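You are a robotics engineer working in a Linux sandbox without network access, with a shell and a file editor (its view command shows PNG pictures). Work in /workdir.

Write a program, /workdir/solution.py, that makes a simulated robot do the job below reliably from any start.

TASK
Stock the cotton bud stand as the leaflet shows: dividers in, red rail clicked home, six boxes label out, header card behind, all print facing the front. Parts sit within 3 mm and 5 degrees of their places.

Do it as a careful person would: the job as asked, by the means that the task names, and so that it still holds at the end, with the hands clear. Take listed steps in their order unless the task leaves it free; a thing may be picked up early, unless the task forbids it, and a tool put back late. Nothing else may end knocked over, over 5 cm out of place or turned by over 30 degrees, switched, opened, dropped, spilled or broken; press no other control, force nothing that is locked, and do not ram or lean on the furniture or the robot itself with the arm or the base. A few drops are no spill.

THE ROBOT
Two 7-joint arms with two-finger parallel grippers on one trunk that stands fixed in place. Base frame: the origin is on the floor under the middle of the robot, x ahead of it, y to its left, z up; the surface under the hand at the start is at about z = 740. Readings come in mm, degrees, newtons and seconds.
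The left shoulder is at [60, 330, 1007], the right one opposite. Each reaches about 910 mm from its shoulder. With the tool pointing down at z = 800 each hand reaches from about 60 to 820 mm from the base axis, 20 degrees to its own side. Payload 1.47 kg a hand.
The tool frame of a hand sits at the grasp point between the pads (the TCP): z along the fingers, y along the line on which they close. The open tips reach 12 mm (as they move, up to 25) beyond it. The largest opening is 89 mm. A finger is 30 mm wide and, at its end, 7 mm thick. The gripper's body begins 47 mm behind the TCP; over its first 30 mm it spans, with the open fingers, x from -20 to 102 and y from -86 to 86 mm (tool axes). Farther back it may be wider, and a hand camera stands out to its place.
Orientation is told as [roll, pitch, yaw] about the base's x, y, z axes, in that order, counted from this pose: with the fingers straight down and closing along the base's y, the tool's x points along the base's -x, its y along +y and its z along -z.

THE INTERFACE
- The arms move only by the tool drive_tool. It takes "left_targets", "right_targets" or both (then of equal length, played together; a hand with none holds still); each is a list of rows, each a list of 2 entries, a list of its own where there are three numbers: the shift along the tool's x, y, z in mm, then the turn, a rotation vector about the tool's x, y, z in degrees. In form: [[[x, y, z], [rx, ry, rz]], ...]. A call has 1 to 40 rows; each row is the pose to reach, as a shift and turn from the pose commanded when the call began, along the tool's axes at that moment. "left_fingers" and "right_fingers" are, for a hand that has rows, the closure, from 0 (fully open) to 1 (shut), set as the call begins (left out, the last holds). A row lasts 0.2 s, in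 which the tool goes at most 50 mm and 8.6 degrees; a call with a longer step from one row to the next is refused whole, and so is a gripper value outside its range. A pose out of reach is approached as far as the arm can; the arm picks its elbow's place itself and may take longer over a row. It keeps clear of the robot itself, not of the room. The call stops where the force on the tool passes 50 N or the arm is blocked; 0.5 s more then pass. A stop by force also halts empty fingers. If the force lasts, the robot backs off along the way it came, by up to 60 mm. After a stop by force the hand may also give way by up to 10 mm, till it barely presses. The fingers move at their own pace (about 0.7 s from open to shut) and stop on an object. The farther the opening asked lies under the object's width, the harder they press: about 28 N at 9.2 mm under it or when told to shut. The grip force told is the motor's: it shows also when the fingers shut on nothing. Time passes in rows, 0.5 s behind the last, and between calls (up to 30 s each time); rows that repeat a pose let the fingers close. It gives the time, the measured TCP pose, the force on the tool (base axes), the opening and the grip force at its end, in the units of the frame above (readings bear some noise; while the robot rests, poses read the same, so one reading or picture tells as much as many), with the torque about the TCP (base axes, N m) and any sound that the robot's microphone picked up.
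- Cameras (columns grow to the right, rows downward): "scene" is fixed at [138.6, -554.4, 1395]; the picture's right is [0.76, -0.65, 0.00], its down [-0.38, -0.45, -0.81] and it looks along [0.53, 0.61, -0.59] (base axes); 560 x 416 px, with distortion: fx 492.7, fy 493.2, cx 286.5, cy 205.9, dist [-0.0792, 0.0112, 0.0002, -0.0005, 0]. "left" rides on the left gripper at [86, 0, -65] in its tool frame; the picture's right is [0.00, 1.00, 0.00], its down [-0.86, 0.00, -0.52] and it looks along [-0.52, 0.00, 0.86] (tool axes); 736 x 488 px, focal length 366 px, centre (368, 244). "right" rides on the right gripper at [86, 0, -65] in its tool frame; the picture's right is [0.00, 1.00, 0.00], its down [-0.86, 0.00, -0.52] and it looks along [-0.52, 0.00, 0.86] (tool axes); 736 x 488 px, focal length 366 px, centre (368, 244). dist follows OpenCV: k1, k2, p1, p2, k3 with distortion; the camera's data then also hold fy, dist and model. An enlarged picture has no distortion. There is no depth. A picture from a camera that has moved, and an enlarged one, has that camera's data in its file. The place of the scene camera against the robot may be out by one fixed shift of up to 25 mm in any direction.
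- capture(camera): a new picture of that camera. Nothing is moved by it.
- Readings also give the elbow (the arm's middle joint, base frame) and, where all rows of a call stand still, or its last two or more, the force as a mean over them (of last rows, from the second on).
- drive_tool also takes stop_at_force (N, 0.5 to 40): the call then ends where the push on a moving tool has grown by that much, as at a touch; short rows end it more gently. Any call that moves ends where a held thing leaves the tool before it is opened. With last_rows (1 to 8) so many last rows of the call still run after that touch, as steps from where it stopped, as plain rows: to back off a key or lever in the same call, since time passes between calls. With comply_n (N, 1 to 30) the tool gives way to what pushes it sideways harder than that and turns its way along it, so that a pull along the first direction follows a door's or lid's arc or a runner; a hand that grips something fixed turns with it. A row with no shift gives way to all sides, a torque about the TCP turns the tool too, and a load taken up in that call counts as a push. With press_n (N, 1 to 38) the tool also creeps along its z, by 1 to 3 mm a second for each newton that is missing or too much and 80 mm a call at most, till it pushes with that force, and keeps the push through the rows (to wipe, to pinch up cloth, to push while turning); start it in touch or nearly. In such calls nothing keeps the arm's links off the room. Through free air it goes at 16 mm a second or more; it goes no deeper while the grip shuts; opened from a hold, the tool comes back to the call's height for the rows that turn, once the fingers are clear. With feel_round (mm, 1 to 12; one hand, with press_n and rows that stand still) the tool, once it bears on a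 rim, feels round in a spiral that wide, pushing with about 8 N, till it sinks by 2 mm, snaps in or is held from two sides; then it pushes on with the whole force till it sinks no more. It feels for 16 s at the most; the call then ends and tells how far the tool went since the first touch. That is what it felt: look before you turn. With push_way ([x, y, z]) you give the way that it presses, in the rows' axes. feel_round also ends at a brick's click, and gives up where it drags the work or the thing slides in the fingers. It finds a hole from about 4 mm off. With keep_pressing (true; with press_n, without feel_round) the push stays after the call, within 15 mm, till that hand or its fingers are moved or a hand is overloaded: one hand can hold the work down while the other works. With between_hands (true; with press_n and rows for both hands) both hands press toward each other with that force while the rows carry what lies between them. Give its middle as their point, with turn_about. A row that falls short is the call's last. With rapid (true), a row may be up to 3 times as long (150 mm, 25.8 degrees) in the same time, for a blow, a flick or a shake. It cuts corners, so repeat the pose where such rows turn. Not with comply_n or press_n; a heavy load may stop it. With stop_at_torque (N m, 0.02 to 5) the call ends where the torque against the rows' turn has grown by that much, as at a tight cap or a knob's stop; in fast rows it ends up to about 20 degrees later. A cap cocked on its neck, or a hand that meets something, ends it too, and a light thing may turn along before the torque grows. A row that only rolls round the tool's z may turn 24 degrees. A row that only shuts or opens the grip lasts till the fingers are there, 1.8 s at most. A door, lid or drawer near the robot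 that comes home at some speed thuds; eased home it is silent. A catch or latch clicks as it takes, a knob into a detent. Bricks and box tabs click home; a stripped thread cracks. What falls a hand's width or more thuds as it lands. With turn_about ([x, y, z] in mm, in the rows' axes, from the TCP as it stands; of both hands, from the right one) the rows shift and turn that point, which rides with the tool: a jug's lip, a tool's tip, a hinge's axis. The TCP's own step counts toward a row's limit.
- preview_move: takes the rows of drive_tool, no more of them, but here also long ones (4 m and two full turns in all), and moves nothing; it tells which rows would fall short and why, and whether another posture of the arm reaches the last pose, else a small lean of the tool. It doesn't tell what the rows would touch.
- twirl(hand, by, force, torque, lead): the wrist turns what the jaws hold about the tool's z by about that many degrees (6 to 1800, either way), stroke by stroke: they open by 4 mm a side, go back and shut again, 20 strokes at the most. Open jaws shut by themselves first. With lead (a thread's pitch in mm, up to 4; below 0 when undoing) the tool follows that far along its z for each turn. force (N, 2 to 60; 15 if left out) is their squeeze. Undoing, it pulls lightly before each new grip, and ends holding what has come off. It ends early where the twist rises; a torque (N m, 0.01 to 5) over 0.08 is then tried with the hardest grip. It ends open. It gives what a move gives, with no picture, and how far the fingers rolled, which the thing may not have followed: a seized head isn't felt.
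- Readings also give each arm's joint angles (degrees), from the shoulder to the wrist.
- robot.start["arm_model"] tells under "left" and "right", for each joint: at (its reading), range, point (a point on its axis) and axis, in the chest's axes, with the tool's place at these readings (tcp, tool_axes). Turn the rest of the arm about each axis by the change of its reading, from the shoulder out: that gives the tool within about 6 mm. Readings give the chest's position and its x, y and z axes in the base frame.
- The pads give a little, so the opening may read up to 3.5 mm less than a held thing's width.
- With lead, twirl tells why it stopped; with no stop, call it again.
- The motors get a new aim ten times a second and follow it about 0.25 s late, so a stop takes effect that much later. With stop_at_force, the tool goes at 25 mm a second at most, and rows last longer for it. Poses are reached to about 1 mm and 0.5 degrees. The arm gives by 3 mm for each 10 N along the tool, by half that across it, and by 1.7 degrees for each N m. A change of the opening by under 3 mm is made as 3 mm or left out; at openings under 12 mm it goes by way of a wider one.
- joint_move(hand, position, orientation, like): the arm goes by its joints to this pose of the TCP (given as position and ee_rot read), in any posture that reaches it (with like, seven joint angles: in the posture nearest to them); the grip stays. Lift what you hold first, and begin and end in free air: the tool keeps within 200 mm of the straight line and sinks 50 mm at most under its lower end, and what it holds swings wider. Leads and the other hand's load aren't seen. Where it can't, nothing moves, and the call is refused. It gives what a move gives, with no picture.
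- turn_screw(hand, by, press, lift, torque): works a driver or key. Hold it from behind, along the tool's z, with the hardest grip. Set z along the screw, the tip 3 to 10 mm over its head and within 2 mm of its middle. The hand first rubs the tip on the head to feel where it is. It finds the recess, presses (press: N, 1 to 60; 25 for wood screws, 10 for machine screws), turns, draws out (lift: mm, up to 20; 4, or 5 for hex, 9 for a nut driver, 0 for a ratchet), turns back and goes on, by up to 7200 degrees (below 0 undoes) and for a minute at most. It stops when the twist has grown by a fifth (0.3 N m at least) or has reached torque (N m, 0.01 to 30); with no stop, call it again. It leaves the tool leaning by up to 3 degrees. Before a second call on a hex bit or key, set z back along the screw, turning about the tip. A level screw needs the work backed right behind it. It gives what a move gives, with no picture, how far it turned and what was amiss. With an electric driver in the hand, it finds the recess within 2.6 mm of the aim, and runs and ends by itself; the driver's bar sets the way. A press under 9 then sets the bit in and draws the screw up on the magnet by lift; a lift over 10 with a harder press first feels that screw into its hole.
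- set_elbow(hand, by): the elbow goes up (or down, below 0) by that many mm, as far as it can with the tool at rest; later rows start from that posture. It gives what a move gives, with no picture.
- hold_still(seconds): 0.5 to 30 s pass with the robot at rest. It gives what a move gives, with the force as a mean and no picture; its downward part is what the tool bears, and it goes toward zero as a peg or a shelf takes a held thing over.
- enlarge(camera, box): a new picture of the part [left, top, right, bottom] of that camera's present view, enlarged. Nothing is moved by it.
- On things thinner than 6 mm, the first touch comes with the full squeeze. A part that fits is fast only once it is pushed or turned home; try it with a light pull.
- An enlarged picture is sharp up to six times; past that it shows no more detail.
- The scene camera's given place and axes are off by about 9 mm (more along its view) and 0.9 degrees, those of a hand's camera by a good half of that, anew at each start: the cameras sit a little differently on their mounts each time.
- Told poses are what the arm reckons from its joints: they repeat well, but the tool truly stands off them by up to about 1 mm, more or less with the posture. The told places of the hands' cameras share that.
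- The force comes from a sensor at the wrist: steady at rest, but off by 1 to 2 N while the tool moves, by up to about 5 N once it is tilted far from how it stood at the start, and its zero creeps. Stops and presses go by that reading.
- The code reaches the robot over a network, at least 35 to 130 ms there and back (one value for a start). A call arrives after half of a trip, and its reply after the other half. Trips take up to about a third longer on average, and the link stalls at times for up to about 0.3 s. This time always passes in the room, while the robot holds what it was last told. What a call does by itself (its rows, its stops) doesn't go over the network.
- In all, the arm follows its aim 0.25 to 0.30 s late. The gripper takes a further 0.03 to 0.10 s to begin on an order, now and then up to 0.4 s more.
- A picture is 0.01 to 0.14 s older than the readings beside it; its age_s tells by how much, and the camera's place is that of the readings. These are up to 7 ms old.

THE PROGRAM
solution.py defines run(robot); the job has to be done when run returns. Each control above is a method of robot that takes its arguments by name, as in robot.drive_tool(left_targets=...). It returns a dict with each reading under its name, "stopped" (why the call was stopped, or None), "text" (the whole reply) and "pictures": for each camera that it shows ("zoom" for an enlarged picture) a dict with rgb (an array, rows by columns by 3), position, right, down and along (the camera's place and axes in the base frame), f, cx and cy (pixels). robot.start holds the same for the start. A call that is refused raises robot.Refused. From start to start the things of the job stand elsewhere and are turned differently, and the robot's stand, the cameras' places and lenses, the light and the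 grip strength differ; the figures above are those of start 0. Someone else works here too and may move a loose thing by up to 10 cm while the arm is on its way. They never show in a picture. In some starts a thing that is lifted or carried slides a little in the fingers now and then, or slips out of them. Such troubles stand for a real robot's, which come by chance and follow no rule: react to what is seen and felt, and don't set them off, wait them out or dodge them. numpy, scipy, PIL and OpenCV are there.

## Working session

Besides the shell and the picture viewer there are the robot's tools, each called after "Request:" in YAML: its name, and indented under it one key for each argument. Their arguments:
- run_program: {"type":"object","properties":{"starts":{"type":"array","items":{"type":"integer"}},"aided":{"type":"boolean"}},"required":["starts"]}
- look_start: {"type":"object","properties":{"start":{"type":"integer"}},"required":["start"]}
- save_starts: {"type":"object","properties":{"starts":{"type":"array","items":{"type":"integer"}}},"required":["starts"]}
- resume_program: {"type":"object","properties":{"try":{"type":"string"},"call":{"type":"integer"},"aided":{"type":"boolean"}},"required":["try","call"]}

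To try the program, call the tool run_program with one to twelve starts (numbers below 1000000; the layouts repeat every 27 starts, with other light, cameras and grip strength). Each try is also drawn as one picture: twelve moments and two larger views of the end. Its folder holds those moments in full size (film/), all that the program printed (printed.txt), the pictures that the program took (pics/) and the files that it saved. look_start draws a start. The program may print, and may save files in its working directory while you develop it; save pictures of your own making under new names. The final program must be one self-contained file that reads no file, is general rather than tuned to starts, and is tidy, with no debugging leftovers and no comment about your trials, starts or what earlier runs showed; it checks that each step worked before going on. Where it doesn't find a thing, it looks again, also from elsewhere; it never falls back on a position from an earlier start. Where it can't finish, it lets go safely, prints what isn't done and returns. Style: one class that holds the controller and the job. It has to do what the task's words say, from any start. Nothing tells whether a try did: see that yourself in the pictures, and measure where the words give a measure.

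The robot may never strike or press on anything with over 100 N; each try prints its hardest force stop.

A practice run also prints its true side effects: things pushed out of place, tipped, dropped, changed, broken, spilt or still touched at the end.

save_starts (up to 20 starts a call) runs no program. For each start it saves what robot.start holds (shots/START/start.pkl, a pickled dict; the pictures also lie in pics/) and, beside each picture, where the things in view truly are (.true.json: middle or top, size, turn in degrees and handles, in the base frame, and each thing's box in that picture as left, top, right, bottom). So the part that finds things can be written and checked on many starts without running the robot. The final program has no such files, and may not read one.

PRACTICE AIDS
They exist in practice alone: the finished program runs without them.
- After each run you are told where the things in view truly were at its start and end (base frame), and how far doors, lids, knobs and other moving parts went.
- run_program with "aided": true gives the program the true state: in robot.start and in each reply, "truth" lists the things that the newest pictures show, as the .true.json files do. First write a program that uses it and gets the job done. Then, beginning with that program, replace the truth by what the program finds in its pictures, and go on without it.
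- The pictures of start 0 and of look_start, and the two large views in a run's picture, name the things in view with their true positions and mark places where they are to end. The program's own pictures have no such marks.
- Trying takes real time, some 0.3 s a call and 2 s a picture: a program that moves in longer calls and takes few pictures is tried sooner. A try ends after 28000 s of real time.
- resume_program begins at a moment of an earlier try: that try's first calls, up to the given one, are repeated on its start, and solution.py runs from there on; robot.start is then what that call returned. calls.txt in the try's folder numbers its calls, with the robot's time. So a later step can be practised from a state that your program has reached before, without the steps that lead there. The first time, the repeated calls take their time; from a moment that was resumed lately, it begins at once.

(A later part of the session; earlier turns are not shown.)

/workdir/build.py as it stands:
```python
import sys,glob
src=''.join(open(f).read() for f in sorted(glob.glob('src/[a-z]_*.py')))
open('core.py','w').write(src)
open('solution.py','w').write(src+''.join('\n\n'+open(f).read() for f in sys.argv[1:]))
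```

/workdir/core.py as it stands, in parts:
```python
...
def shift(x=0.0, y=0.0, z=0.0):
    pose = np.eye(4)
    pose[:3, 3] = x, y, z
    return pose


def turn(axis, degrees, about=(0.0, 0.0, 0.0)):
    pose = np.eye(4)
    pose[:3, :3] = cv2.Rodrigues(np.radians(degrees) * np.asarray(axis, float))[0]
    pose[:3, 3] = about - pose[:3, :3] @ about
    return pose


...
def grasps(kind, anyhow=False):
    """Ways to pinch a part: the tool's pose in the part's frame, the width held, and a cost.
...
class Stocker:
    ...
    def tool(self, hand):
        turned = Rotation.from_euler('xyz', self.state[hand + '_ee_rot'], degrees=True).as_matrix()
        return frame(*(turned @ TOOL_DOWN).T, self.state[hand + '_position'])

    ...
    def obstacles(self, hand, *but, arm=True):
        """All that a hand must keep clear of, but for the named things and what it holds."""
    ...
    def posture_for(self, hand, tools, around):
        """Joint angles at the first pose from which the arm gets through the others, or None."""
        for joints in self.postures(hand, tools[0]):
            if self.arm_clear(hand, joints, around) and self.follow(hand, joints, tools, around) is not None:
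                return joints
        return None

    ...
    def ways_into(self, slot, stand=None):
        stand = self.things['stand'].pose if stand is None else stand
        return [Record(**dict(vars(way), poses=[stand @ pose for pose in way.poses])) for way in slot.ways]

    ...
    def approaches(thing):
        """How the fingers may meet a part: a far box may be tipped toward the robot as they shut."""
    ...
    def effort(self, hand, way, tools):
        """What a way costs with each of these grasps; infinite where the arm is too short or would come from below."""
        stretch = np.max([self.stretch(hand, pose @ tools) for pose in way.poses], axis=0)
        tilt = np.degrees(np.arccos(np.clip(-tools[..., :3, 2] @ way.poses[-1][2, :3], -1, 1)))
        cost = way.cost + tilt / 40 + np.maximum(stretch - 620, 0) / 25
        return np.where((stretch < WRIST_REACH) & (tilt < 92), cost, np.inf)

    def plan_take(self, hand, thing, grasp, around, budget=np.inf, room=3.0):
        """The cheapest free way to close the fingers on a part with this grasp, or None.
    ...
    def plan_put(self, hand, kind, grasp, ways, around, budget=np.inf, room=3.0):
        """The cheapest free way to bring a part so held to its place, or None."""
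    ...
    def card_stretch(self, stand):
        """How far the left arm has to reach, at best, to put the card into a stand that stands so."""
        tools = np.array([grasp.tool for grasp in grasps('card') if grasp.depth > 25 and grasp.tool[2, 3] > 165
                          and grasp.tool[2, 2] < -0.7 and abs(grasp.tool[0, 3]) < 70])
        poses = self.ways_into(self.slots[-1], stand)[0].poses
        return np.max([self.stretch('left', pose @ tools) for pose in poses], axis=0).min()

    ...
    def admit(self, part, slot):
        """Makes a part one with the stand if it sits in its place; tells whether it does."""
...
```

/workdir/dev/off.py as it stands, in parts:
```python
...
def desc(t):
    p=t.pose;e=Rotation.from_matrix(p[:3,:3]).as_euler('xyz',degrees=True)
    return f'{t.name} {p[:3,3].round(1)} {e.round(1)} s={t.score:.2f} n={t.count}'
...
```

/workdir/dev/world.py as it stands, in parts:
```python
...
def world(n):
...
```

```bash
cd /workdir; cat src/e_planning.py src/h_job.py
```

```text
    # ---- Planning a grasp for both ends of a trip ----

    @staticmethod
    def places():
        """The places in the stand, in the leaflet's order, each with the ways that lead into it.

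        A way lists the part's poses in the stand's frame, from above the place to where it is let
        go; at its mouth, the part's lead is about to enter. Long plates enter with a corner first.
        A box may lean forward on its way, which leaves the fingers room behind it.
        """
        def slot(kind, place, ways, lead=0 * X):
            return Record(kind=kind, place=place, ways=ways, lead=lead, part=None, sits=None)

        def way(place, steps, mouth, lead=0 * X):
            poses = [shift(x, y, z - place[2, 3]) @ place @ turn(Y, -tilt, lead) for x, y, z, tilt in steps]
            return [Record(poses=poses, mouth=mouth, cost=0)]

        slots = []
        for x in (LANE / 2, -LANE / 2):
            place = shift(x, -1.6, DIVIDER_SEAT) @ turn(Z, 90)
            steps = [(0, y, z, 0) for y, z in ((-3.5, HIGH_FLOOR + 28), (-3.5, HIGH_FLOOR + 3), (-3.5, LOW_FLOOR - 3),
                                               (0, LOW_FLOOR - 3), (0, DIVIDER_SEAT))]
            slots.append(slot('divider', place, way(place, steps, 1), 30 * X))
        place, lead = shift(0, GROOVE_Y, RAIL_SEAT), -169 * X
        steps = ((4.5, -6, LOW_FLOOR + 26, 3.6), (4.5, -6, LOW_FLOOR + 3, 3.6), (4.5, 0, LOW_FLOOR + 3, 3.6),
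                 (4.5, 0, LOW_FLOOR - 4, 3.6), (-3, 0, LOW_FLOOR - 4, 3.6), (-2.8, 0, LOW_FLOOR - 6, 0),
                 (-2.6, 0, RAIL_SEAT + 1, 0))
        slots.append(slot('rail', place, way(place, steps, 2, lead), lead))
        for front, back, floor, wall, over in ((1.15, 48.6, HIGH_FLOOR, RIB, DIVIDER_SEAT + 108),
                                               (GROOVE_Y + 3, -20.05, LOW_FLOOR, RAIL_SEAT + 32 - LOW_FLOOR, 98)):
            for x in (0, -LANE - 0.1, LANE + 0.1):
                ways = []
                for lean in (0, 3, 6, 8, 10, 12, 16, 20, 24):
                    overhang = wall * np.tan(np.radians(lean))
                    play = max((back - front - 43 - overhang) / 2, 0.9)
                    steps = [(play, over + 20), (play, over)] + [(play, floor + 2), (-1, floor + 2)] * int(overhang > 2.5)
                    poses = [shift(x, front + overhang + y, z) @ turn(X, lean) @ shift(y=21.5)
                             for y, z in steps + [(steps[-1][0], floor)]]
                    if overhang < 4.3:
                        ways.append(Record(poses=poses, mouth=1, cost=(lean + 2 * overhang) / 7))
                slots.append(slot('box', shift(x, (front + back) / 2, floor), ways))
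        place, lead = shift(0, CARD_Y, CARD_SEAT), -100 * X
        steps = ((2.5, 0, HIGH_FLOOR + 26, 2), (2.5, 0, HIGH_FLOOR + 3, 2), (2.5, 0, HIGH_FLOOR - 4, 2),
                 (-1.5, 0, HIGH_FLOOR - 4, 2), (-1.5, 0, HIGH_FLOOR - 5, 0), (0, 0, CARD_SEAT, 0))
        return slots + [slot('card', place, way(place, steps, 1, lead), lead)]

    def ways_into(self, slot, stand=None):
        stand = self.things['stand'].pose if stand is None else stand
        return [Record(**dict(vars(way), poses=[stand @ pose for pose in way.poses])) for way in slot.ways]

    def spots(self, part):
        """Ways to set a part down on free table near the stand: upright or, at a price, on one end."""
        stand, taken, ways = self.things['stand'].pose, [], []
        around = joined([(thing.model, thing.pose) for thing in self.things.values() if thing is not part]
                        + [(bulk(self.fences, 1e4), np.eye(4))])
        places = block(np.arange(360, 700, 20), np.arange(-400, 540, 20), [TABLE])
        room = distance(places + 8 * Z, around.solids)
        costs = (np.linalg.norm(places - centre(part), axis=1) / 300 + np.abs(places - stand[:3, 3])[:, 1] / 200
                 + places[:, 0] / 300 - np.minimum(room, 110) / 30)
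        for i in np.argsort(costs):
            if room[i] > 45 and len(taken) < 4 and all(np.linalg.norm(places[i] - other) > 90 for other in taken):
                taken.append(places[i])
                for yaw, tilt in product(np.arange(-180, 180, 30), (0, 90, -90) if part.kind == 'box' else [0]):
                    pose = frame(*levelled(stand)[:3, :3].T, places[i]) @ turn(Z, yaw) @ turn(Y, tilt)
                    pose = shift(z=TABLE - carry(pose @ shift(*-part.model.middle), part.model.corners)[:, 2].min()
                                 ) @ pose @ shift(*-part.model.middle)
                    if clearance(part.model, [pose], around, 25) >= 22:
                        ways.append(Record(poses=[shift(z=22) @ pose, pose], mouth=0,
                                           cost=costs[i] - costs.min() + (5 if tilt else abs(yaw) / 60)))
        return ways

    @staticmethod
    def approaches(thing):
        """How the fingers may meet a part: a far box may be tipped toward the robot as they shut."""
        found = []
        for lean in (0, 5, -5, 10, -10, 15, -15, 20, -20, 25, -25) if thing.kind == 'box' and not thing.astray else [0]:
            pose = thing.pose if thing.astray else upright(thing.pose)
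            pose = pose @ shift(y=32 * np.sin(np.radians(lean))) @ turn(X, lean, -21.5 * np.sign(lean) * Y)
            found.append(Record(poses=[pose, shift(z=LIFT[thing.kind]) @ pose], cost=abs(lean) / 7))
        return found

    def effort(self, hand, way, tools):
        """What a way costs with each of these grasps; infinite where the arm is too short or would come from below."""
        stretch = np.max([self.stretch(hand, pose @ tools) for pose in way.poses], axis=0)
        tilt = np.degrees(np.arccos(np.clip(-tools[..., :3, 2] @ way.poses[-1][2, :3], -1, 1)))
        cost = way.cost + tilt / 40 + np.maximum(stretch - 620, 0) / 25
        return np.where((stretch < WRIST_REACH) & (tilt < 92), cost, np.inf)

    def plan_take(self, hand, thing, grasp, around, budget=np.inf, room=3.0):
        """The cheapest free way to close the fingers on a part with this grasp, or None.

        A grasp by the very tips is for a plate that lies flat; they then go down to what it lies on.
        """
        own = joined([(thing.model, thing.pose)])
        shy = shift(z=-room - 2) if grasp.depth < 6 else np.eye(4)
        for way in self.approaches(thing):
            cost = float(self.effort(hand, way, grasp.tool))
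            tool, lifted = (pose @ grasp.tool for pose in way.poses)
            if cost >= budget or clearance(gripper(grasp.width), [tool @ shy], around) < room:
                continue
            for spare in (22, 32, 45, 14, 10) if thing.kind == 'box' else (20, 14, 10):
                opening = min(grasp.width + spare, 88)
                mover, before = gripper(opening), tool @ shift(z=-grasp.depth - 22)
                entry = between(before, tool @ shy, 10, 5)[::-1]
                if (clearance(mover, [tool], own) >= 4 and clearance(mover, entry[:1], around) >= room
                        and clearance(mover, entry + [before, lifted], around) >= room):
                    return Record(tools=[before, tool, lifted], opening=opening, cost=cost + (spare < 20) * 0.4)
        return None

    def plan_put(self, hand, kind, grasp, ways, around, budget=np.inf, room=3.0):
        """The cheapest free way to bring a part so held to its place, or None."""
        costs = [float(self.effort(hand, way, grasp.tool)) for way in ways]
        for i in np.argsort(costs)[:12]:
            if costs[i] >= budget:
                break
            tools = [pose @ grasp.tool for pose in ways[i].poses]
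            if clearance(gripper(grasp.width), tools[::-1], around) < room + 0.5:
                continue
            away = tools[-1] @ shift(z=-grasp.depth - 14)
            wanted = 14 + int(150 * abs(tools[-1][2, 1])) * (kind == 'box')
            for spare in (wanted, 22, 14, 10, 7) if kind == 'box' else (14, 10):
                opening = min(grasp.width + min(spare, wanted), 88)
                if clearance(gripper(opening), between(away, tools[-1], 12, 5), around) >= room - 0.5:
                    return Record(way=ways[i], tools=tools + [away], opening=opening, cost=costs[i] + (spare < 10) * 0.3)
        return None

    def plan(self, hand, part, ways, budget=12.0, anyhow=False, routed=True):
        """The cheapest grasp with which a hand can take a part and bring it along one of the ways, or None."""
        options, around, best = grasps(part.kind, anyhow), self.obstacles(hand, part.name, arm=False), None
        tools = np.array([grasp.tool for grasp in options])
        taking = np.min([self.effort(hand, way, tools) for way in self.approaches(part)], axis=0)
        putting = np.full(len(options), np.inf)
        for way in ways:
            putting[taking < budget] = np.minimum(putting[taking < budget], self.effort(hand, way, tools[taking < budget]))
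        least = np.array([grasp.cost for grasp in options]) + taking + putting
        failures = 0
        for i in np.argsort(least):
            if least[i] >= budget or failures > 50:
                break
            grasp = options[i]
            take = self.plan_take(hand, part, grasp, around, budget - grasp.cost - putting[i])
            put = take and self.plan_put(hand, part.kind, grasp, ways, around, budget - grasp.cost - take.cost)
            if not put:
                continue
            take.posture, put.posture = (self.posture_for(hand, each.tools, around) for each in (take, put))
            if take.posture is None or put.posture is None:
                failures += 1
                continue
            spin = abs(take.posture[6]) + abs(put.posture[6]) + abs(take.posture[6] - put.posture[6])
            cost = grasp.cost + take.cost + put.cost + spin / 30
            if cost < budget:
                lifted = Record(hand=hand, pose=take.tools[-1], joints=self.follow(hand, take.posture, take.tools, around),
                                loaded=True, bulk=joined([(gripper(grasp.width), np.eye(4)), (part.model, inv(grasp.tool))]))
                if routed and self.route(lifted, put.tools[0], put.posture, around) is None:
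                    failures += 7
                    continue
                best, budget = Record(hand=hand, part=part, grasp=grasp, take=take, put=put, cost=cost), cost - 0.1
        return best

    def choose(self, parts, ways, budget=12.0, anyhow=False):
        """The cheapest plan for any of these parts; no hand reaches far over to the other one's side."""
        best = None
        for part, hand in product(parts, HANDS):
            if SIDE[hand] * (centre(part) - self.things['stand'].pose[:3, 3])[1] > -130:
                best = self.plan(hand, part, ways, best.cost if best else budget, anyhow) or best
        return best

    # ---- The job ----

    def lay(self, part, pose):
        """Notes where a part was let go or found, away from its rest."""
        standing = part.kind == 'box' and pose[2, 2] > 0.998 and abs(pose[2, 3] - TABLE) < 3
        vars(part).update(vars(self.thing(part.kind, pose, part.name)))
        if not standing:
            vars(part).update(astray=True, pivot=part.model.middle, slack=FREE)

    def admit(self, part, slot):
        """Makes a part one with the stand if it sits in its place; tells whether it does."""
        sits, middle = inv(self.things['stand'].pose) @ part.pose, shift(*part.model.middle)
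        mm, degrees = gap(slot.place @ middle, sits @ middle)
        if mm > 3.4 or degrees > 4:
            return False
        slot.part, slot.sits = self.things.pop(part.name), sits
        self.restock()
        return True

    def restock(self):
        self.things['stand'].model = stocked([(slot.part.model, slot.sits) for slot in self.slots if slot.part])

    def fetch(self, slot, wary):
        """Picks up a part for a slot, first setting it down anew where no grasp serves both ends."""
        for _ in range(5):
            parts = [thing for thing in self.things.values() if thing.kind == slot.kind]
            parts = [part for part in parts if part.astray][:1] or parts
            plan = self.choose(parts, self.ways_into(slot))
            if plan:
                return self.lift(plan, wary)
            if slot.kind == 'box':
                part = min(parts, key=lambda part: centre(part)[0])
                plan = self.choose([part], self.spots(part), 16, anyhow=True)
                if plan is None:
                    break
                self.lift(plan, wary)
                self.set_down(plan.put)
            elif parts[0].rest == 'card rest' and slot.kind == 'divider' and self.things['card'].pose[2, 2] > 0.99:
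                self.slide_card()
            else:
                break
        raise RuntimeError(f'no {slot.kind} can be brought to its place')

    def fill(self, slot, wary=True):
        if slot is self.slots[3] and not self.held:
            self.draw_stand()
        if not self.held:
            self.fetch(slot, wary)
        self.insert(slot)

    def circle(self, target, round_=0):
        """Views of a place from all sides that the nearer hand gets to."""
        hand = 'left' if target[1] > self.things['stand'].pose[1, 3] - 60 else 'right'
        self.watch(OTHER[hand])
        self.fingers(hand, FULL_OPENING)
        views = []
        for bearing, out in ((-110, 200), (-50, 210), (10, 230), (65, 210), (125, 170), (0, 20)):
            eye = target + carry(turn(Z, -SIDE[hand] * (bearing + 25 * round_)), (-out, 0, 330 - out / 3))
            try:
                views.append(self.look(hand, target, eye, 180))
            except RuntimeError as trouble:
                self.note(trouble)
        return views

    def note(self, *things):
        pass
```

```bash
cd /workdir; cat src/f_hands.py; ls dev; cat dev/try1.py dev/rec.py dev/planall.py dev/world.py
```

```text
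    # ---- Taking and putting ----

    def grab(self, plan, wary=False):
        """Goes to a part, makes sure of where it is (if wary, its neighbours too), and closes the fingers on it."""
        hand, part, grasp = plan.hand, plan.part, plan.grasp
        self.note('plan', part.name, hand, plan.cost, grasp.depth, grasp.width, to_step(grasp.tool))
        self.watch(OTHER[hand])
        self.fingers(hand, plan.take.opening)
        self.travel(hand, plan.take.tools[0], plan.take.posture)
        self.settle()
        views = [self.picture(hand)]
        copies = self.refine(self.group(part), views)
        self.note('close look', *copies)
        if copies[0].score < 0.55:
            part.lost = True
            raise RuntimeError(f'the {part.name} is not where it was')
        for copy in copies:
            if copy.score > 0.55:
                self.things[copy.name].pose = copy.pose
        for other in self.things.values():
            if wary and other.kind == 'box' and other is not part:
                copy = moved(other)
                self.fit([copy], views, (4, 2, 2))
                if copy.count > 90 and copy.score < 0.3:
                    other.lost = True
                    raise RuntimeError(f'the {other.name} is not where it was')
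        take = self.plan_take(hand, part, grasp, self.obstacles(hand, part.name), room=1.0)
        if take is None:
            raise RuntimeError(f'the way to the {part.name} is not free')
        self.move(hand, take.tools[0], pace=8, opening=take.opening)
        self.pinch(hand, part, grasp, take)
        return take

    def pinch(self, hand, part, grasp, take):
        """Goes in from before a part and closes the fingers on it; comes back out where that fails."""
        before, tool = take.tools[:2]
        if grasp.depth < 6:
            longer = fingertip(grasp.width) - fingertip(take.opening)
            there = (self.drive(hand, tool @ shift(z=-8), pace=4, touch=4)
                     and not self.drive(hand, tool @ shift(z=longer + 4), pace=0.6, touch=3))
            there = there and carry(inv(tool), self.tool(hand)[:3, 3])[2] > longer - 2
            self.drive(hand, self.aimed[hand] @ shift(z=-longer - 0.5), pace=2)
        else:
            there = self.drive(hand, tool, pace=4, touch=4)
        if there:
            self.fingers(hand, grasp.width - 4 if part.kind == 'box' else 0)
            width = self.state[hand + '_grip_width']
            if width > 2 and abs(width - grasp.width + 1) < 3 + 4 * (part.kind == 'divider' and grasp.width > 4):
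                self.held = Record(hand=hand, part=part, grasp=Record(**vars(grasp)))
                return
            self.fingers(hand, take.opening)
        self.drive(hand, before, pace=6, touch=8)
        raise RuntimeError(f'the fingers did not close on the {part.name}')

    def lift(self, plan, wary=False):
        take = self.grab(plan, wary)
        plan.part.rest = None
        self.move(plan.hand, take.tools[2], pace=5)

    def let_go(self, opening):
        hand, depth = self.held.hand, self.held.grasp.depth
        self.held = None
        self.fingers(hand, opening)
        self.move(hand, self.aimed[hand] @ shift(z=-depth - 14), pace=5)

    def way_for_held(self, ways):
        """How the part, as it is held now, can go along one of these ways; or None."""
        hand, part = self.held.hand, self.held.part
        around = self.obstacles(hand, arm=False)
        put = self.plan_put(hand, part.kind, self.held.grasp, ways, around, room=1)
        if put:
            put.posture = self.posture_for(hand, put.tools, around)
        return put if put and put.posture is not None else None

    def set_down(self, put):
        """Sets the held part down on the table."""
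        hand, part = self.held.hand, self.held.part
        self.travel(hand, put.tools[0], put.posture)
        self.drive(hand, shift(z=-6) @ put.tools[1], pace=2, touch=4)
        self.let_go(put.opening)
        self.lay(part, put.way.poses[-1])

    def slide_card(self):
        """Uncovers the divider beside the card: the card goes along its slot and up onto the slot's end."""
        card = self.things['card']

        def poses():
            rest = self.things['card rest'].pose
            slot = rest @ shift(y=carry(inv(rest), card.pose[:3, 3])[1]) @ turn(Z, 180 * (rest[0, 0] < 0))
            start = inv(slot) @ upright(card.pose)
            own = turn(Z, 180 * (start[0, 0] < 0))
            tilted = turn(Y, -np.degrees(np.arctan2(24, 93))) @ shift(100) @ own
            return [slot @ step for step in (shift(z=8) @ start, shift(start[0, 3] - 96, 0, 14) @ tilted,
                                             shift(10, 0, 14) @ tilted, shift(10, 0, 6.8) @ tilted)]

        plan = self.plan('left', card, [Record(poses=poses(), cost=0)], routed=False)
        if plan is None:
            raise RuntimeError('the card is out of reach')
        self.grab(plan)
        card.slack = card.slack + (0, 0, 1.5, 0, 2, 0)
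        for pose, pace in zip(poses(), (3, 3, 6, 2)):
            self.move('left', pose @ plan.grasp.tool, pace)
        self.let_go(18)
        self.settle()
        for copy in self.refine(self.group(card), [self.picture('left')], 4, 2):
            self.note('slid', copy)
            if copy.score > 0.75:
                self.things[copy.name].pose = copy.pose

    def sight_stand(self, hand, focus=()):
        """Finds the stand as this hand reckons; gives its view, and the other hand's made to agree."""
        self.settle()
        stand = self.things['stand']
        views = [self.picture(hand), self.picture(OTHER[hand], np.vstack([carry(stand.pose, stand.model.corners), *focus]))]
        for span in (14, 110):
            whole, = self.refine([stand], views, span, span / 4)
            agreed = self.fit([whole], views, (5, 3, 2, 2), [FIXED, LOOSE])
            self.note('stand', span, whole, to_step(inv(views[1].camera) @ agreed[1].camera))
            if whole.score > 0.62:
                bare = moved(whole, model=Record(**dict(vars(SHAPES['stand']), solids=stand.model.solids)))
                agreed = self.fit([bare], agreed, (2, 2), [FIXED, (0.1, 0.02)])
                stand.pose = bare.pose if gap(bare.pose, whole.pose)[0] < 1.5 else whole.pose
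                return agreed
        stand.lost = True
        raise RuntimeError('the stand is not where it was')

    def measure(self):
        """Finds anew where the stand is and how the held part sits in the fingers."""
        hand, part = self.held.hand, self.held.part
        views = self.sight_stand(hand, [carry(part.pose, part.model.corners)])
        grip = self.held.grasp.tool[:3, 3]
        held, = self.refine([moved(part, pivot=grip, slack=np.array([5, 0.3, 5, 0.2, 4, 0.2]))], views, 24, 16,
                            part.pose @ shift(*grip) @ turn(X, 90))
        self.fit([held], views, (3, 2, 2), [FIXED, (0.3, 0.05)])
        self.note('measured', self.things['stand'], held, to_step(inv(part.pose) @ held.pose))
        if held.score < 0.5:
            raise RuntimeError(f'the {part.name} is not to be seen in the hand')
        part.pose, self.held.grasp.tool = held.pose, inv(held.pose) @ self.tool(hand)

    def way_in(self, slot):
        put = self.way_for_held(self.ways_into(slot))
        if put is None:
            raise RuntimeError(f'the {self.held.part.name} cannot be brought to its place as it is held')
        return put

    def feel(self, hand, tools):
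        """Follows poses till something stops the way down; a stop to the side moves the way over."""
        bias = self.aimed[hand] @ inv(tools[0])
        for before, tool in zip(tools, tools[1:]):
            sideways = abs((tool - before)[2, 3]) < 0.5
            if not self.drive(hand, bias @ tool, pace=0.6 if sideways else 1.5, touch=4):
                if not sideways:
                    return
                bias = shift(*(self.aimed[hand] - bias @ tool)[:2, 3]) @ bias

    def insert(self, slot):
        """Brings the held part over its place and feels it in, a little aside if it does not go."""
        hand, part = self.held.hand, self.held.part
        put = self.way_in(slot)
        for _ in range(3):
            self.travel(hand, put.tools[0], put.posture)
            self.measure()
            put = self.way_in(slot)
            if gap(self.tool(hand), put.tools[0])[0] < 15:
                break
        for tool in put.tools[:put.way.mouth + 1]:
            self.move(hand, tool, pace=4, touch=5)
        for attempt, aside in enumerate((0, 0, 1, -1, 2, -2, 3, -3)):
            if attempt or slot.kind != 'box':
                self.measure()
                put = self.way_in(slot)
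            offset = shift(*put.way.poses[-1][:3, 1] * aside * 0.3)
            mouth, *inside = [offset @ tool for tool in put.tools[put.way.mouth:-1]]
            self.move(hand, mouth, pace=4, touch=8)
            if slot.kind != 'box':
                self.trim(hand, mouth, carry(inv(self.held.grasp.tool), slot.lead))
            self.feel(hand, [mouth] + inside + [shift(z=-4) @ inside[-1]])
            left = self.tool(hand)[2, 3] - inside[-1][2, 3]
            self.note('stopped', left, to_step(inv(self.things['stand'].pose @ slot.place) @ part.pose))
            if left < (3.5 if slot.kind == 'box' else 6):
                break
            self.move(hand, shift(z=mouth[2, 3] - self.tool(hand)[2, 3]) @ self.aimed[hand], pace=4)
        else:
            raise RuntimeError(f'the {part.name} does not go in')
        if slot.kind == 'rail':
            self.click_home(hand)
        self.let_go(put.opening)
        self.lay(part, self.things['stand'].pose @ slot.place)
        views = self.sight_stand(hand, [carry(part.pose, part.model.corners)])
        part.pose = self.things['stand'].pose @ slot.place
        seen, = self.refine([part], views, 4, 2)
        self.note('check', seen, to_step(inv(part.pose) @ seen.pose))
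        part.pose = seen.pose
        if seen.score < 0.55 or not self.admit(part, slot):
            part.lost = True
            raise RuntimeError(f'the {part.name} does not sit in its place')

    def click_home(self, hand):
        """Presses the held rail down ever harder, till a light pull no longer lifts it."""
        for force in (18, 28, 40):
            self.drive(hand, shift(z=-25) @ self.aimed[hand], pace=1, touch=force)
            if not self.drive(hand, shift(z=4) @ self.aimed[hand], pace=0.5, touch=3):
                return
        raise RuntimeError('the rail does not click home')

    def card_stretch(self, stand):
        """How far the left arm has to reach, at best, to put the card into a stand that stands so."""
        tools = np.array([grasp.tool for grasp in grasps('card') if grasp.depth > 25 and grasp.tool[2, 3] > 165
                          and grasp.tool[2, 2] < -0.7 and abs(grasp.tool[0, 3]) < 70])
        poses = self.ways_into(self.slots[-1], stand)[0].poses
        return np.max([self.stretch('left', pose @ tools) for pose in poses], axis=0).min()

    def draw_stand(self):
        """Pulls the left end of a stand nearer, behind its rail, till the card's slot is within reach."""
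        stand = self.things['stand']
        for _ in range(4):
            if self.card_stretch(stand.pose) < WRIST_REACH - 7:
                return
            around = joined([(thing.model, thing.pose) for thing in self.things.values() if thing is not stand])
            poses = [stand.pose]
            while (self.card_stretch(poses[-1]) > WRIST_REACH - 14 and len(poses) < 22
                   and clearance(SHAPES['stand'], poses[-1:], around) > 6):
                poses.append(poses[-1] @ turn(Z, 0.5, 208 * X))
            if len(poses) < 3:
                return
            self.watch('right')
            self.fingers('left', 0)
            around = self.obstacles('left')
            for spin in (180, 0):
                hook = shift(-135, GROOVE_Y + 19, LOW_FLOOR + 29) @ turn(Z, spin) @ frame(*TOOL_DOWN, 0 * X)
                above = shift(z=30) @ stand.pose @ hook
                posture = self.posture_for('left', [above, stand.pose @ hook, poses[-1] @ hook], around)
                if posture is not None:
                    break
            else:
                raise RuntimeError('the stand is out of reach')
            self.travel('left', above, posture)
            self.sight_stand('left')
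            if gap(stand.pose, poses[0])[0] > 4:
                continue
            self.move('left', poses[0] @ hook, pace=4, touch=4)
            self.play('left', [pose @ shift(y=-3) @ hook for pose in poses], touch=25)
            self.note('pulled', len(poses), self.force('left'))
            self.move('left', shift(*3 * stand.pose[:3, 1]) @ self.aimed['left'], pace=3)
            self.move('left', shift(z=40) @ self.aimed['left'], pace=8)
            stand.pose = poses[-1]
            self.sight_stand('left')
base.py
collect.py
edge.py
exp.py
exp1.py
fitstand.py
kin.py
mont.py
off.py
planall.py
rec.py
rect.py
standfit.pkl
try1.py
world.py
RESUME = None
def run(robot):
    r = Rec(robot); first = i = 0
    if RESUME:
        d = pickle.load(open(RESUME, 'rb')); r.start = d.pop('start0'); first = d.pop('i'); r.n = int(RESUME.split('snap')[1][:-4])
        s = Stocker(r); d.pop('slots', 0); vars(s).update(d); s.state = robot.start
        s.settle(); s.aimed = {h: s.tool(h) for h in HANDS}
    else: s = Stocker(r)
    s.note = lambda *a: r.say('#', *map(desc, a))
    try:
        if not RESUME:
            s.take_stock()
            for t in s.things.values(): s.note(t)
        for i, slot in list(enumerate(s.slots))[first:]:
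            snap(s, r, i=i)
            s.fill(slot)
        print('DONE')
    except Exception as e:
        print('slot', i, repr(e)[:150]); s.note(traceback.format_exc()); snap(s, r, i=i)
        for t in s.things.values():
            if t.lost:
                p = t.pose[:3, 3] * (1, 1, 0) + 780 * Z; s.note('lost at', t)
                for h, eye in (('left', (-120, 140, 300)), ('right', (-120, -140, 300))):
                    try: s.fingers(h, 88); s.look(h, p, p + eye); s.aim(h, p, p + (-230, 330 * SIDE[h], 310), 180)
                    except Exception as e: s.note(repr(e))
    print('cpu', round(time.process_time()), 'calls', r.n)
import pickle, time, traceback
np.set_printoptions(precision=2, suppress=True, linewidth=200)
class Rec:
    """records every call and reply for offline replay"""
    def __init__(s, robot):
        s.robot = robot; s.Refused = robot.Refused; s.start = robot.start; s.n = 0; s.truth = robot.start.get('truth')
        s.f = open('calls.pkl', 'wb'); pickle.dump(robot.start, s.f); s.log = open('log.txt', 'w')
    def __getattr__(s, name):
        def call(**kw):
            s.n += 1
            try:
                r = getattr(s.robot, name)(**kw)
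            except s.Refused as e:
                pickle.dump((name, kw, str(e)), s.f); s.f.flush(); s.say('REFUSED', name, e); raise
            pickle.dump((name, kw, r), s.f); s.f.flush()
            if r.get('truth'): s.truth = r['truth']
            h = kw.get('hand') or kw.get('camera') or ('left' if 'left_targets' in kw else 'right' if 'right_targets' in kw else None)
            if name in ('capture', 'enlarge') or not h: s.say(' ', name, h or '')
            else:
                extra = [l for l in r['text'].split('\n') if 'heard' in l.lower() or 'click' in l.lower() or 'thud' in l.lower() or 'short' in l.lower()]
                s.say(' ', name, h, 't', r['time_s'], r[h + '_position'], r[h + '_ee_rot'], 'q', [round(a) for a in r[h + '_joint angles']], 'F', r[h + '_wrist_force'], 'w', r[h + '_grip_width'], r[h + '_grip_force'], (r['stopped'] or '')[:70], extra or '')
            return r
        return call
    def say(s, *a):
        print(s.n, *a, file=s.log, flush=True)
def desc(t):
    if isinstance(t, Record) and hasattr(t, 'pose'):
        p = t.pose; e = Rotation.from_matrix(p[:3, :3]).as_euler('xyz', degrees=True)
        return f'[{t.name} {p[:3,3].round(1)} {e.round(1)} s={t.score:.2f} n={t.count}]'
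    return round(t, 2) if isinstance(t, float) else t
def snap(s, r, **more):
    pickle.dump(dict({k: v for k, v in vars(s).items() if k not in ('robot', 'note', 'state')}, start0=r.start, **more), open(f'snap{r.n}.pkl', 'wb'))
from dev.world import *
import sys
for n in map(int,sys.argv[1:]):
    s=world(n);t0=time.time();out=[];stand=s.things['stand']
    try:
      for i,slot in enumerate(s.slots):
        if i==3:
            k=0;around=joined([(t.model,t.pose) for t in s.things.values() if t is not stand])
            if s.card_stretch(stand.pose)>=WRIST_REACH-7:
                while s.card_stretch(stand.pose)>WRIST_REACH-14 and clearance(SHAPES['stand'],[stand.pose],around)>6: stand.pose=stand.pose@turn(Z,.5,208*X);k+=.5
                out.append(f'DRAW {k} {s.card_stretch(stand.pose):.0f}')
        parts=[t for t in s.things.values() if t.kind==slot.kind]
        p=s.choose(parts,s.ways_into(slot))
        if p is None and slot.kind=='divider':
            card=s.things['card'];rest=s.things['card rest'].pose
            card.pose=rest@shift(10,20,6.8)@turn(Y,-14.5)@shift(100);p=s.choose(parts,s.ways_into(slot))
        while p is None and slot.kind=='box' and len(out)<16:
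            part=min(parts,key=lambda p:centre(p)[0]);q=s.choose([part],s.spots(part),16,True)
            if q is None: break
            s.lay(part,q.put.way.poses[-1]);out.append(f'STAGE {q.hand[0]} {part.pose[:2,3].round()}');p=s.choose(parts,s.ways_into(slot))
        if p is None: out.append('NONE');break
        out.append(tilt(p));p.part.pose=stand.pose@slot.place;assert s.admit(p.part,slot)
    finally: print(n,round(time.time()-t0),' | '.join(out),flush=True)
from dev.off import *
from lay import truth
def world(n):
    s=Stocker(Record(start=pickle.load(open(f'shots/{n}/start.pkl','rb')),Refused=ValueError))
    T=truth(n);P=lambda t:shift(*t['centre'][:2],TABLE)@turn(Z,t['yaw'])
    if n==14: T.append(dict(name='lane divider',centre=[703,557],yaw=26))
    def add(name,kind,pose): s.things[name]=s.thing(kind,pose,name,{"divider 1":"card rest","divider 2":"divider rest","card":"card rest","rail":"rail rest"}.get(name))
    k=0
    for t in T:
        if t['name']=='cotton bud stand': add('stand','stand',P(t));add('leaflet','leaflet',shift(t['centre'][0]+225,t['centre'][1]+40,TABLE)@turn(Z,-90))
        if t['name']=='new bud box': k+=1;add(f'box {k}','box',P(t))
        if t['name']=='price rail': add('rail','rail',P(t)@shift(z=5));add('rail rest','rail rest',P(t))
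        if t['name']=='header card': add('card','card',P(t)@shift(z=6));add('card rest','card rest',P(t)@shift(y=-20.5))
        if t['name']=='lane divider':
            if t['centre'][1]>0: add('divider 1','divider',P(t)@shift(z=6))
            else: add('divider 2','divider',P(t)@shift(z=6));add('divider rest','divider rest',P(t))
    l=s.things['card rest'].pose[1,3]+140;r=s.things['divider rest'].pose[1,3]-70
    s.fences=[block((280,1200),(l,1200),(TABLE,TABLE+140)),block((280,1200),(-1200,r),(TABLE,TABLE+110))]
    return s
def tilt(p): 
    g=p.grasp.tool;return f"{p.hand[0]}{p.part.name.split()[-1][:2]} c{p.cost:.1f} t{np.degrees(np.arctan2(g[0,2],-g[2,2])):.0f} d{p.grasp.depth} l{np.degrees(np.arcsin(p.put.way.poses[-1][2,1])):.0f}"
```

```bash
cd /workdir; export OMP_NUM_THREADS=1 OPENBLAS_NUM_THREADS=1; python build.py; cat dev/off.py lay.py | head -90; cat > t.py <<'E'
from dev.world import *
import time
for n in (5,6):
    s=world(n)
    for t in s.things.values(): print(desc(t))
E
python t.py
```

```text
import sys,time,pickle;sys.path.insert(0,'.')
from core import *
np.set_printoptions(precision=2,suppress=True,linewidth=200)
def calls(d):
    f=open(d+'/calls.pkl','rb');out=[]
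    while True:
        try: out.append(pickle.load(f))
        except EOFError: return out
def alltruth(C):
    T={}
    for c in [C[0]]+[c[2] for c in C[1:]]:
        for t in (c.get('truth') if isinstance(c,dict) else None) or []: T[t['name'],tuple(t['centre'])]=t
    return list(T.values())
def load(d):
    C=calls(d);s=Stocker(Record(start=C[0],Refused=ValueError));V,s.white,_=pickle.load(open(d+'/views.pkl','rb'))
    V=[Record(**dict(v,image=(v['image']/s.white[v['hand']]).astype('f4'))) for v in V]
    return s,V,alltruth(C)
def desc(t):
    p=t.pose;e=Rotation.from_matrix(p[:3,:3]).as_euler('xyz',degrees=True)
    return f'{t.name} {p[:3,3].round(1)} {e.round(1)} s={t.score:.2f} n={t.count}'
def draw(s,view,things,scale=1):
    im=np.clip(view.image*s.white[view.hand],0,255).astype('u1')[:,:,::-1].copy();im=cv2.resize(im,None,fx=scale,fy=scale,interpolation=cv2.INTER_CUBIC)
    sol=np.vstack([solids_of(things),view.hands])
    for t in things:
        seen=s.sight(t,view,sol);k=s.framed(view,seen.pixels)
        if not k.any(): continue
        seen=Record(**{a:b[k] for a,b in vars(seen).items()});o,w=s.match(view,seen,2)
        for p,g in zip(seen.pixels,(np.abs(o)<1)&(w>.02)): cv2.circle(im,tuple(((p+.5)*scale-.5).round().astype(int).tolist()),1 if scale>1 else 0,(0,255,0) if g else (0,0,255),-1)
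    return im
def restore(d,snapfile,base=None):
    """a Stocker as in a snapshot, and the calls by their number"""
    C=calls('runs/'+d);D=pickle.load(open('runs/'+snapfile,'rb'));s=Stocker(Record(start=D.pop('start0'),Refused=ValueError));vars(s).update(D)
    first=int(open(f'runs/{d}/log.txt').readline().split()[0])
    L=[l for l in open(f'runs/{d}/log.txt') if l[0].isdigit() and l.split()[1]!='#']
    return s,{int(l.split()[0]):c for l,c in zip(L,C[1:])}
def view_at(s,K,n):
    name,kw,r=K[n];m=n
    while K[m][0] in('capture','enlarge'): m-=1
    s.state=K[m][2];start=s.robot.start
    s.robot=Record(start=start,capture=lambda **k:r,enlarge=lambda **k:r,Refused=ValueError)
    return s.picture(kw['camera'],None if name=='capture' else np.eye(3))
import json,pickle,numpy as np,cv2
def truth(s):
    T={}
    for c in ['scene','left','right']:
        for t in json.load(open(f'shots/{s}/pics/000_{c}.true.json'))['things']:
            T[(t['name'],tuple(t['centre']))]=t
    return list(T.values())
if __name__=='__main__':
    ims=[]
    for s in range(30):
        d=pickle.load(open(f'shots/{s}/start.pkl','rb'))
        im=np.full((200,400,3),255,np.uint8)
        f=lambda x,y:(int(200-y*0.28),int(200-(x-280)*0.28))
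        for t in truth(s):
            c=np.array(t['centre'][:2]);a=np.radians(t['yaw']);u=np.array([np.cos(a),np.sin(a)]);v=np.array([-u[1],u[0]])
            P=[f(*(c+i*u*t['size'][0]/2+j*v*t['size'][1]/2)) for i,j in[(1,1),(1,-1),(-1,-1),(-1,1)]]
            cv2.polylines(im,[np.array(P)],True,(0,0,0) if 'box' not in t['name'] else (255,0,0))
            if 'box' in t['name'] or 'header' in t['name'] or 'rail'==t['name'][-4:] or 'bud stand' in t['name'] or 'lane' in t['name']: cv2.line(im,f(*c),f(*(c-v*40)),(0,0,255))
        for h in ['left','right']: cv2.circle(im,f(*d[h+'_position'][:2]),4,(0,150,0))
        cv2.putText(im,str(s),(3,15),0,.5,(0,0,0)); cv2.rectangle(im,(0,0),(399,199),(128,128,128))
        ims.append(im)
    cv2.imwrite('lay.png',np.vstack([np.hstack(ims[i:i+5]) for i in range(0,30,5)]))
    import collections
    R=collections.defaultdict(list)
    for s in range(40):
        for t in truth(s):
            R[t['name']].append(t['centre']+[t['yaw']]+t['size'])
    for k,v in R.items():
        v=np.array(v);print(k,len(v),v.min(0),v.max(0))
    for s in range(40):
        d=pickle.load(open(f'shots/{s}/start.pkl','rb'))
        print(s,d['left_position'],d['left_joint angles'],d['right_position'],d['right_joint angles'],d['pictures']['scene']['position'],d['pictures']['scene']['f'])
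stand [655. 134. 740.] [  0.   0. -95.] s=0.00 n=0
leaflet [880. 174. 740.] [  0.   0. -90.] s=0.00 n=0
divider 1 [649. 548. 746.] [ 0.  0. -4.] s=0.00 n=0
divider 2 [ 725. -267.  746.] [  0.   0. -20.] s=0.00 n=0
divider rest [ 725. -267.  740.] [  0.   0. -20.] s=0.00 n=0
card [652. 589. 746.] [ 0.  0. -4.] s=0.00 n=0
card rest [650.6 568.5 740. ] [ 0.  0. -4.] s=0.00 n=0
box 1 [526. 424. 740.] [   0.    0. -106.] s=0.00 n=0
box 2 [618. 440. 740.] [ 0.  0. 65.] s=0.00 n=0
box 3 [802. 391. 740.] [  0.   0. -85.] s=0.00 n=0
box 4 [ 477. -121.  740.] [ 0.  0. 59.] s=0.00 n=0
box 5 [ 615. -123.  740.] [   0.    0. -106.] s=0.00 n=0
box 6 [ 709. -141.  740.] [  0.   0. -68.] s=0.00 n=0
rail [516. 140. 745.] [  0.   0. -89.] s=0.00 n=0
rail rest [516. 140. 740.] [  0.   0. -89.] s=0.00 n=0
stand [656. 108. 740.] [  0.   0. -97.] s=0.00 n=0
leaflet [881. 148. 740.] [  0.   0. -90.] s=0.00 n=0
divider 1 [524. 493. 746.] [ 0.  0. 13.] s=0.00 n=0
divider 2 [ 484. -268.  746.] [ 0.  0. 10.] s=0.00 n=0
divider rest [ 484. -268.  740.] [ 0.  0. 10.] s=0.00 n=0
card [514. 533. 746.] [ 0.  0. 13.] s=0.00 n=0
card rest [518.6 513.  740. ] [ 0.  0. 13.] s=0.00 n=0
box 1 [438. 358. 740.] [  0.   0. -96.] s=0.00 n=0
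box 2 [521. 367. 740.] [ 0.  0. 97.] s=0.00 n=0
box 3 [832. 336. 740.] [  0.   0. -93.] s=0.00 n=0
box 4 [ 461. -156.  740.] [   0.    0. -162.] s=0.00 n=0
box 5 [ 615. -173.  740.] [  0.   0. -93.] s=0.00 n=0
box 6 [ 713. -176.  740.] [  0.   0. 129.] s=0.00 n=0
rail [494.  82. 745.] [  0.   0. -83.] s=0.00 n=0
rail rest [494.  82. 740.] [  0.   0. -83.] s=0.00 n=0
```

```bash
cd /workdir; export OMP_NUM_THREADS=1 OPENBLAS_NUM_THREADS=1; cat > t.py <<'E'
from dev.world import *
import time,collections
s=world(5);stand=s.things['stand']
for slot in s.slots[:-1]:
    part=[t for t in s.things.values() if t.kind==slot.kind][0];part.pose=stand.pose@slot.place;s.admit(part,slot)
card=s.things['card'];rest=s.things['card rest'].pose
card.pose=rest@shift(10,20,6.8)@turn(Y,-14.5)@shift(100)
print(desc(card), s.card_stretch(stand.pose))
hand='left';part=card;ways=s.ways_into(s.slots[-1]);budget=12
options, around, best = grasps(part.kind, False), s.obstacles(hand, part.name, arm=False), None
tools = np.array([grasp.tool for grasp in options])
taking = np.min([s.effort(hand, way, tools) for way in s.approaches(part)], axis=0)
putting=s.effort(hand,ways[0],tools)
least = np.array([grasp.cost for grasp in options]) + taking + putting
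print(np.isfinite(taking).sum(),np.isfinite(putting).sum(),np.isfinite(least).sum(),np.sort(least)[:10])
C=collections.Counter()
for i in np.argsort(least)[:60]:
    if least[i]>20: break
    g=options[i];t0=time.time()
    take=s.plan_take(hand,part,g,around);put=s.plan_put(hand,'card',g,ways,around)
    pt=take and s.posture_for(hand,take.tools,around);pp=put and s.posture_for(hand,put.tools,around)
    print(round(least[i],1),g.depth,g.tool[:3,3].round(),g.tool[:3,2].round(2),g.tool[1,1].round(),bool(take),bool(put),None if pt is None else np.degrees(pt).round(),None if pp is None else np.degrees(pp).round(),round(time.time()-t0,2))
E
python t.py
```

```text
card [758.5 581.1 771.8] [  0.  -14.5  -4. ] s=0.00 n=0 632.7861354768012
3968 1886 1746 [3.48 3.48 3.48 3.48 3.53 3.53 3.64 3.64 3.66 3.66]
3.5 42 [ -8.   0. 175.] [ 0.5   0.   -0.87] -1.0 True True [-26.  16.   0. 109.  55.  25. -74.] [  5.  51.   0.  40.  32.  89. -91.] 0.02
3.5 42 [ -8.   0. 175.] [ 0.5   0.   -0.87] 1.0 False True None [ 5. 51.  0. 40. 32. 89. 89.] 0.01
3.5 42 [  2.   0. 175.] [ 0.5   0.   -0.87] -1.0 True True [-25.  17.   0. 107.  53.  25. -72.] [  6.  51.   0.  40.  32.  88. -90.] 0.01
3.5 42 [  2.   0. 175.] [ 0.5   0.   -0.87] 1.0 False True None [ 6. 51.  0. 40. 32. 88. 90.] 0.01
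3.5 42 [-98.   0.  71.] [ 0.14  0.   -0.99] -1.0 False False None None 0.0
3.5 42 [-98.   0.  71.] [ 0.14  0.   -0.99] 1.0 False False None None 0.0
3.6 42 [ -3.   0. 177.] [ 0.64  0.   -0.77] 1.0 False True None [ 3. 50.  0. 46. 42. 87. 85.] 0.01
3.6 42 [ -3.   0. 177.] [ 0.64  0.   -0.77] -1.0 True True [ -26.   15.    0.  111.   83.   24. -101.] [  3.  50.   0.  46.  42.  87. -95.] 0.01
3.7 42 [-17.   0. 175.] [ 0.5   0.   -0.87] 1.0 True True [-26.  14.   0. 111.  56.  25. 104.] [ 4. 51.  0. 40. 32. 89. 89.] 0.01
3.7 42 [-17.   0. 175.] [ 0.5   0.   -0.87] -1.0 True True [-26.  14.   0. 111.  56.  25. -76.] [  4.  51.   0.  40.  32.  89. -91.] 0.01
3.7 42 [ 12.   0. 175.] [ 0.5   0.   -0.87] -1.0 True True [-25.  18.   0. 105.  52.  25. -71.] [  7.  51.   0.  40.  32.  88. -89.] 0.01
3.7 42 [ 12.   0. 175.] [ 0.5   0.   -0.87] 1.0 False True None [ 7. 51.  0. 40. 32. 88. 91.] 0.01
3.7 42 [-95.   0.  65.] [ 0.26  0.   -0.97] 1.0 False False None None 0.0
3.7 42 [-95.   0.  65.] [ 0.26  0.   -0.97] -1.0 False False None None 0.0
3.8 34 [-99.   0.  78.] [ 0.14  0.   -0.99] -1.0 False False None None 0.0
3.8 34 [-99.   0.  78.] [ 0.14  0.   -0.99] 1.0 False False None None 0.0
3.8 42 [  8.   0. 177.] [ 0.64  0.   -0.77] -1.0 True True [ -26.   16.    0.  110.   82.   24. -100.] [  4.  50.   0.  46.  42.  87. -95.] 0.01
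3.8 42 [  8.   0. 177.] [ 0.64  0.   -0.77] 1.0 False True None [ 4. 50.  0. 46. 42. 87. 85.] 0.01
3.8 42 [-27.   0. 175.] [ 0.5   0.   -0.87] -1.0 True True [-27.  13.   0. 112.  57.  25. -77.] [  4.  51.   0.  40.  32.  90. -92.] 0.01
3.8 42 [-27.   0. 175.] [ 0.5   0.   -0.87] 1.0 True True [-27.  13.   0. 112.  57.  25. 103.] [ 4. 51.  0. 40. 32. 90. 88.] 0.01
3.8 42 [-14.   0. 177.] [ 0.64  0.   -0.77] -1.0 True True [ -27.   14.    0.  113.   85.   25. -103.] [  2.  50.   0.  45.  42.  88. -96.] 0.01
3.8 42 [-14.   0. 177.] [ 0.64  0.   -0.77] 1.0 True True [-27.  14.   0. 113.  85.  25.  77.] [ 2. 50.  0. 45. 42. 88. 84.] 0.01
3.8 42 [ 21.   0. 175.] [ 0.5   0.   -0.87] -1.0 True True [-25.  19.   0. 103.  51.  26. -69.] [  8.  52.   0.  39.  32.  88. -88.] 0.01
3.8 42 [ 21.   0. 175.] [ 0.5   0.   -0.87] 1.0 False True None [ 8. 52.  0. 40. 32. 88. 92.] 0.01
3.9 42 [-93.   0.  59.] [ 0.37  0.   -0.93] -1.0 False False None None 0.0
3.9 42 [-93.   0.  59.] [ 0.37  0.   -0.93] 1.0 False False None None 0.0
3.9 34 [-98.   0.  73.] [ 0.26  0.   -0.97] 1.0 False False None None 0.0
3.9 34 [-98.   0.  73.] [ 0.26  0.   -0.97] -1.0 False False None None 0.0
3.9 34 [ -8.   0. 183.] [ 0.64  0.   -0.77] -1.0 True True [ -26.   15.    0.  111.   83.   24. -101.] [  2.  50.   0.  44.  42.  89. -95.] 0.01
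3.9 34 [ -8.   0. 183.] [ 0.64  0.   -0.77] 1.0 False True None [ 2. 50.  0. 44. 42. 89. 85.] 0.01
4.0 42 [-95.   0.  97.] [ 0.26  0.   -0.97] -1.0 False True None [  3.  49.   0.  53.  17.  79. -95.] 0.01
4.0 42 [-95.   0.  97.] [ 0.26  0.   -0.97] 1.0 False True None [ 3. 49.  0. 53. 17. 79. 85.] 0.01
4.0 34 [  3.   0. 183.] [ 0.64  0.   -0.77] -1.0 True True [ -26.   16.    0.  110.   82.   24. -100.] [  3.  50.   0.  44.  42.  88. -94.] 0.01
4.0 34 [  3.   0. 183.] [ 0.64  0.   -0.77] 1.0 False True None [ 3. 50.  0. 44. 42. 88. 86.] 0.01
4.0 42 [-93.   0.  82.] [ 0.37  0.   -0.93] -1.0 False False None None 0.0
4.0 42 [-93.   0.  82.] [ 0.37  0.   -0.93] 1.0 False False None None 0.0
4.0 42 [ 19.   0. 177.] [ 0.64  0.   -0.77] 1.0 False True None [ 5. 49.  0. 46. 42. 86. 86.] 0.01
4.0 42 [ 19.   0. 177.] [ 0.64  0.   -0.77] -1.0 True True [-25.  18.   0. 107.  81.  23. -98.] [  5.  50.   0.  46.  42.  86. -94.] 0.01
4.0 42 [ -9.   0. 179.] [ 0.77  0.   -0.64] 1.0 False True None [-0. 50.  0. 49. 52. 88. 80.] 0.01
4.0 42 [ -9.   0. 179.] [ 0.77  0.   -0.64] -1.0 False True None [  -0.   50.    0.   49.   52.   88. -100.] 0.01
4.0 42 [  4.   0. 179.] [ 0.77  0.   -0.64] 1.0 False True None [ 1. 50.  0. 50. 52. 87. 80.] 0.01
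4.0 42 [  4.   0. 179.] [ 0.77  0.   -0.64] -1.0 False True None [   1.   50.    0.   50.   52.   87. -100.] 0.01
4.1 42 [-25.   0. 177.] [ 0.64  0.   -0.77] 1.0 True True [-27.  12.   0. 115.  86.  25.  75.] [ 1. 50.  0. 45. 42. 89. 84.] 0.01
4.1 42 [-25.   0. 177.] [ 0.64  0.   -0.77] -1.0 True True [ -28.   12.    0.  115.   86.   25. -105.] [  1.  51.   0.  44.  42.  89. -96.] 0.01
4.1 26 [-100.    0.   86.] [ 0.14  0.   -0.99] -1.0 False False None None 0.0
4.1 26 [-100.    0.   86.] [ 0.14  0.   -0.99] 1.0 False False None None 0.0
4.1 34 [ 13.   0. 183.] [ 0.64  0.   -0.77] 1.0 False True None [ 4. 50.  0. 45. 42. 87. 86.] 0.01
4.1 34 [ 13.   0. 183.] [ 0.64  0.   -0.77] -1.0 True True [-25.  18.   0. 107.  81.  23. -98.] [  4.  50.   0.  45.  42.  87. -94.] 0.01
4.2 34 [ -2.   0. 184.] [ 0.77  0.   -0.64] 1.0 False True None [ 0. 50.  0. 49. 52. 88. 80.] 0.01
4.2 34 [ -2.   0. 184.] [ 0.77  0.   -0.64] -1.0 False True None [   0.   50.    0.   48.   52.   88. -100.] 0.01
4.2 34 [-96.   0.  67.] [ 0.37  0.   -0.93] 1.0 False False None None 0.0
4.2 34 [-96.   0.  67.] [ 0.37  0.   -0.93] -1.0 False False None None 0.0
4.2 34 [-19.   0. 183.] [ 0.64  0.   -0.77] -1.0 True True [ -27.   14.    0.  113.   85.   25. -103.] [  1.  51.   0.  43.  42.  90. -95.] 0.01
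4.2 34 [-19.   0. 183.] [ 0.64  0.   -0.77] 1.0 True True [-27.  14.   0. 113.  85.  25.  77.] [ 1. 51.  0. 43. 42. 90. 85.] 0.01
4.2 42 [-98.   0. 131.] [ 0.14  0.   -0.99] -1.0 False True None [  5.  50.   0.  45.  10.  85. -91.] 0.01
4.2 42 [-98.   0. 131.] [ 0.14  0.   -0.99] 1.0 False True None [ 5. 50.  0. 45. 10. 85. 89.] 0.01
4.2 42 [-93.   0. 104.] [ 0.37  0.   -0.93] 1.0 False True None [ 1. 49.  0. 52. 24. 81. 82.] 0.01
4.2 42 [-93.   0. 104.] [ 0.37  0.   -0.93] -1.0 False True None [  1.  49.   0.  52.  24.  81. -98.] 0.01
4.2 42 [ 29.   0. 177.] [ 0.64  0.   -0.77] 1.0 False True None [ 6. 49.  0. 46. 42. 85. 87.] 0.01
4.2 42 [ 29.   0. 177.] [ 0.64  0.   -0.77] -1.0 True True [-24.  19.   0. 105.  79.  23. -96.] [  6.  49.   0.  46.  42.  85. -93.] 0.01
```

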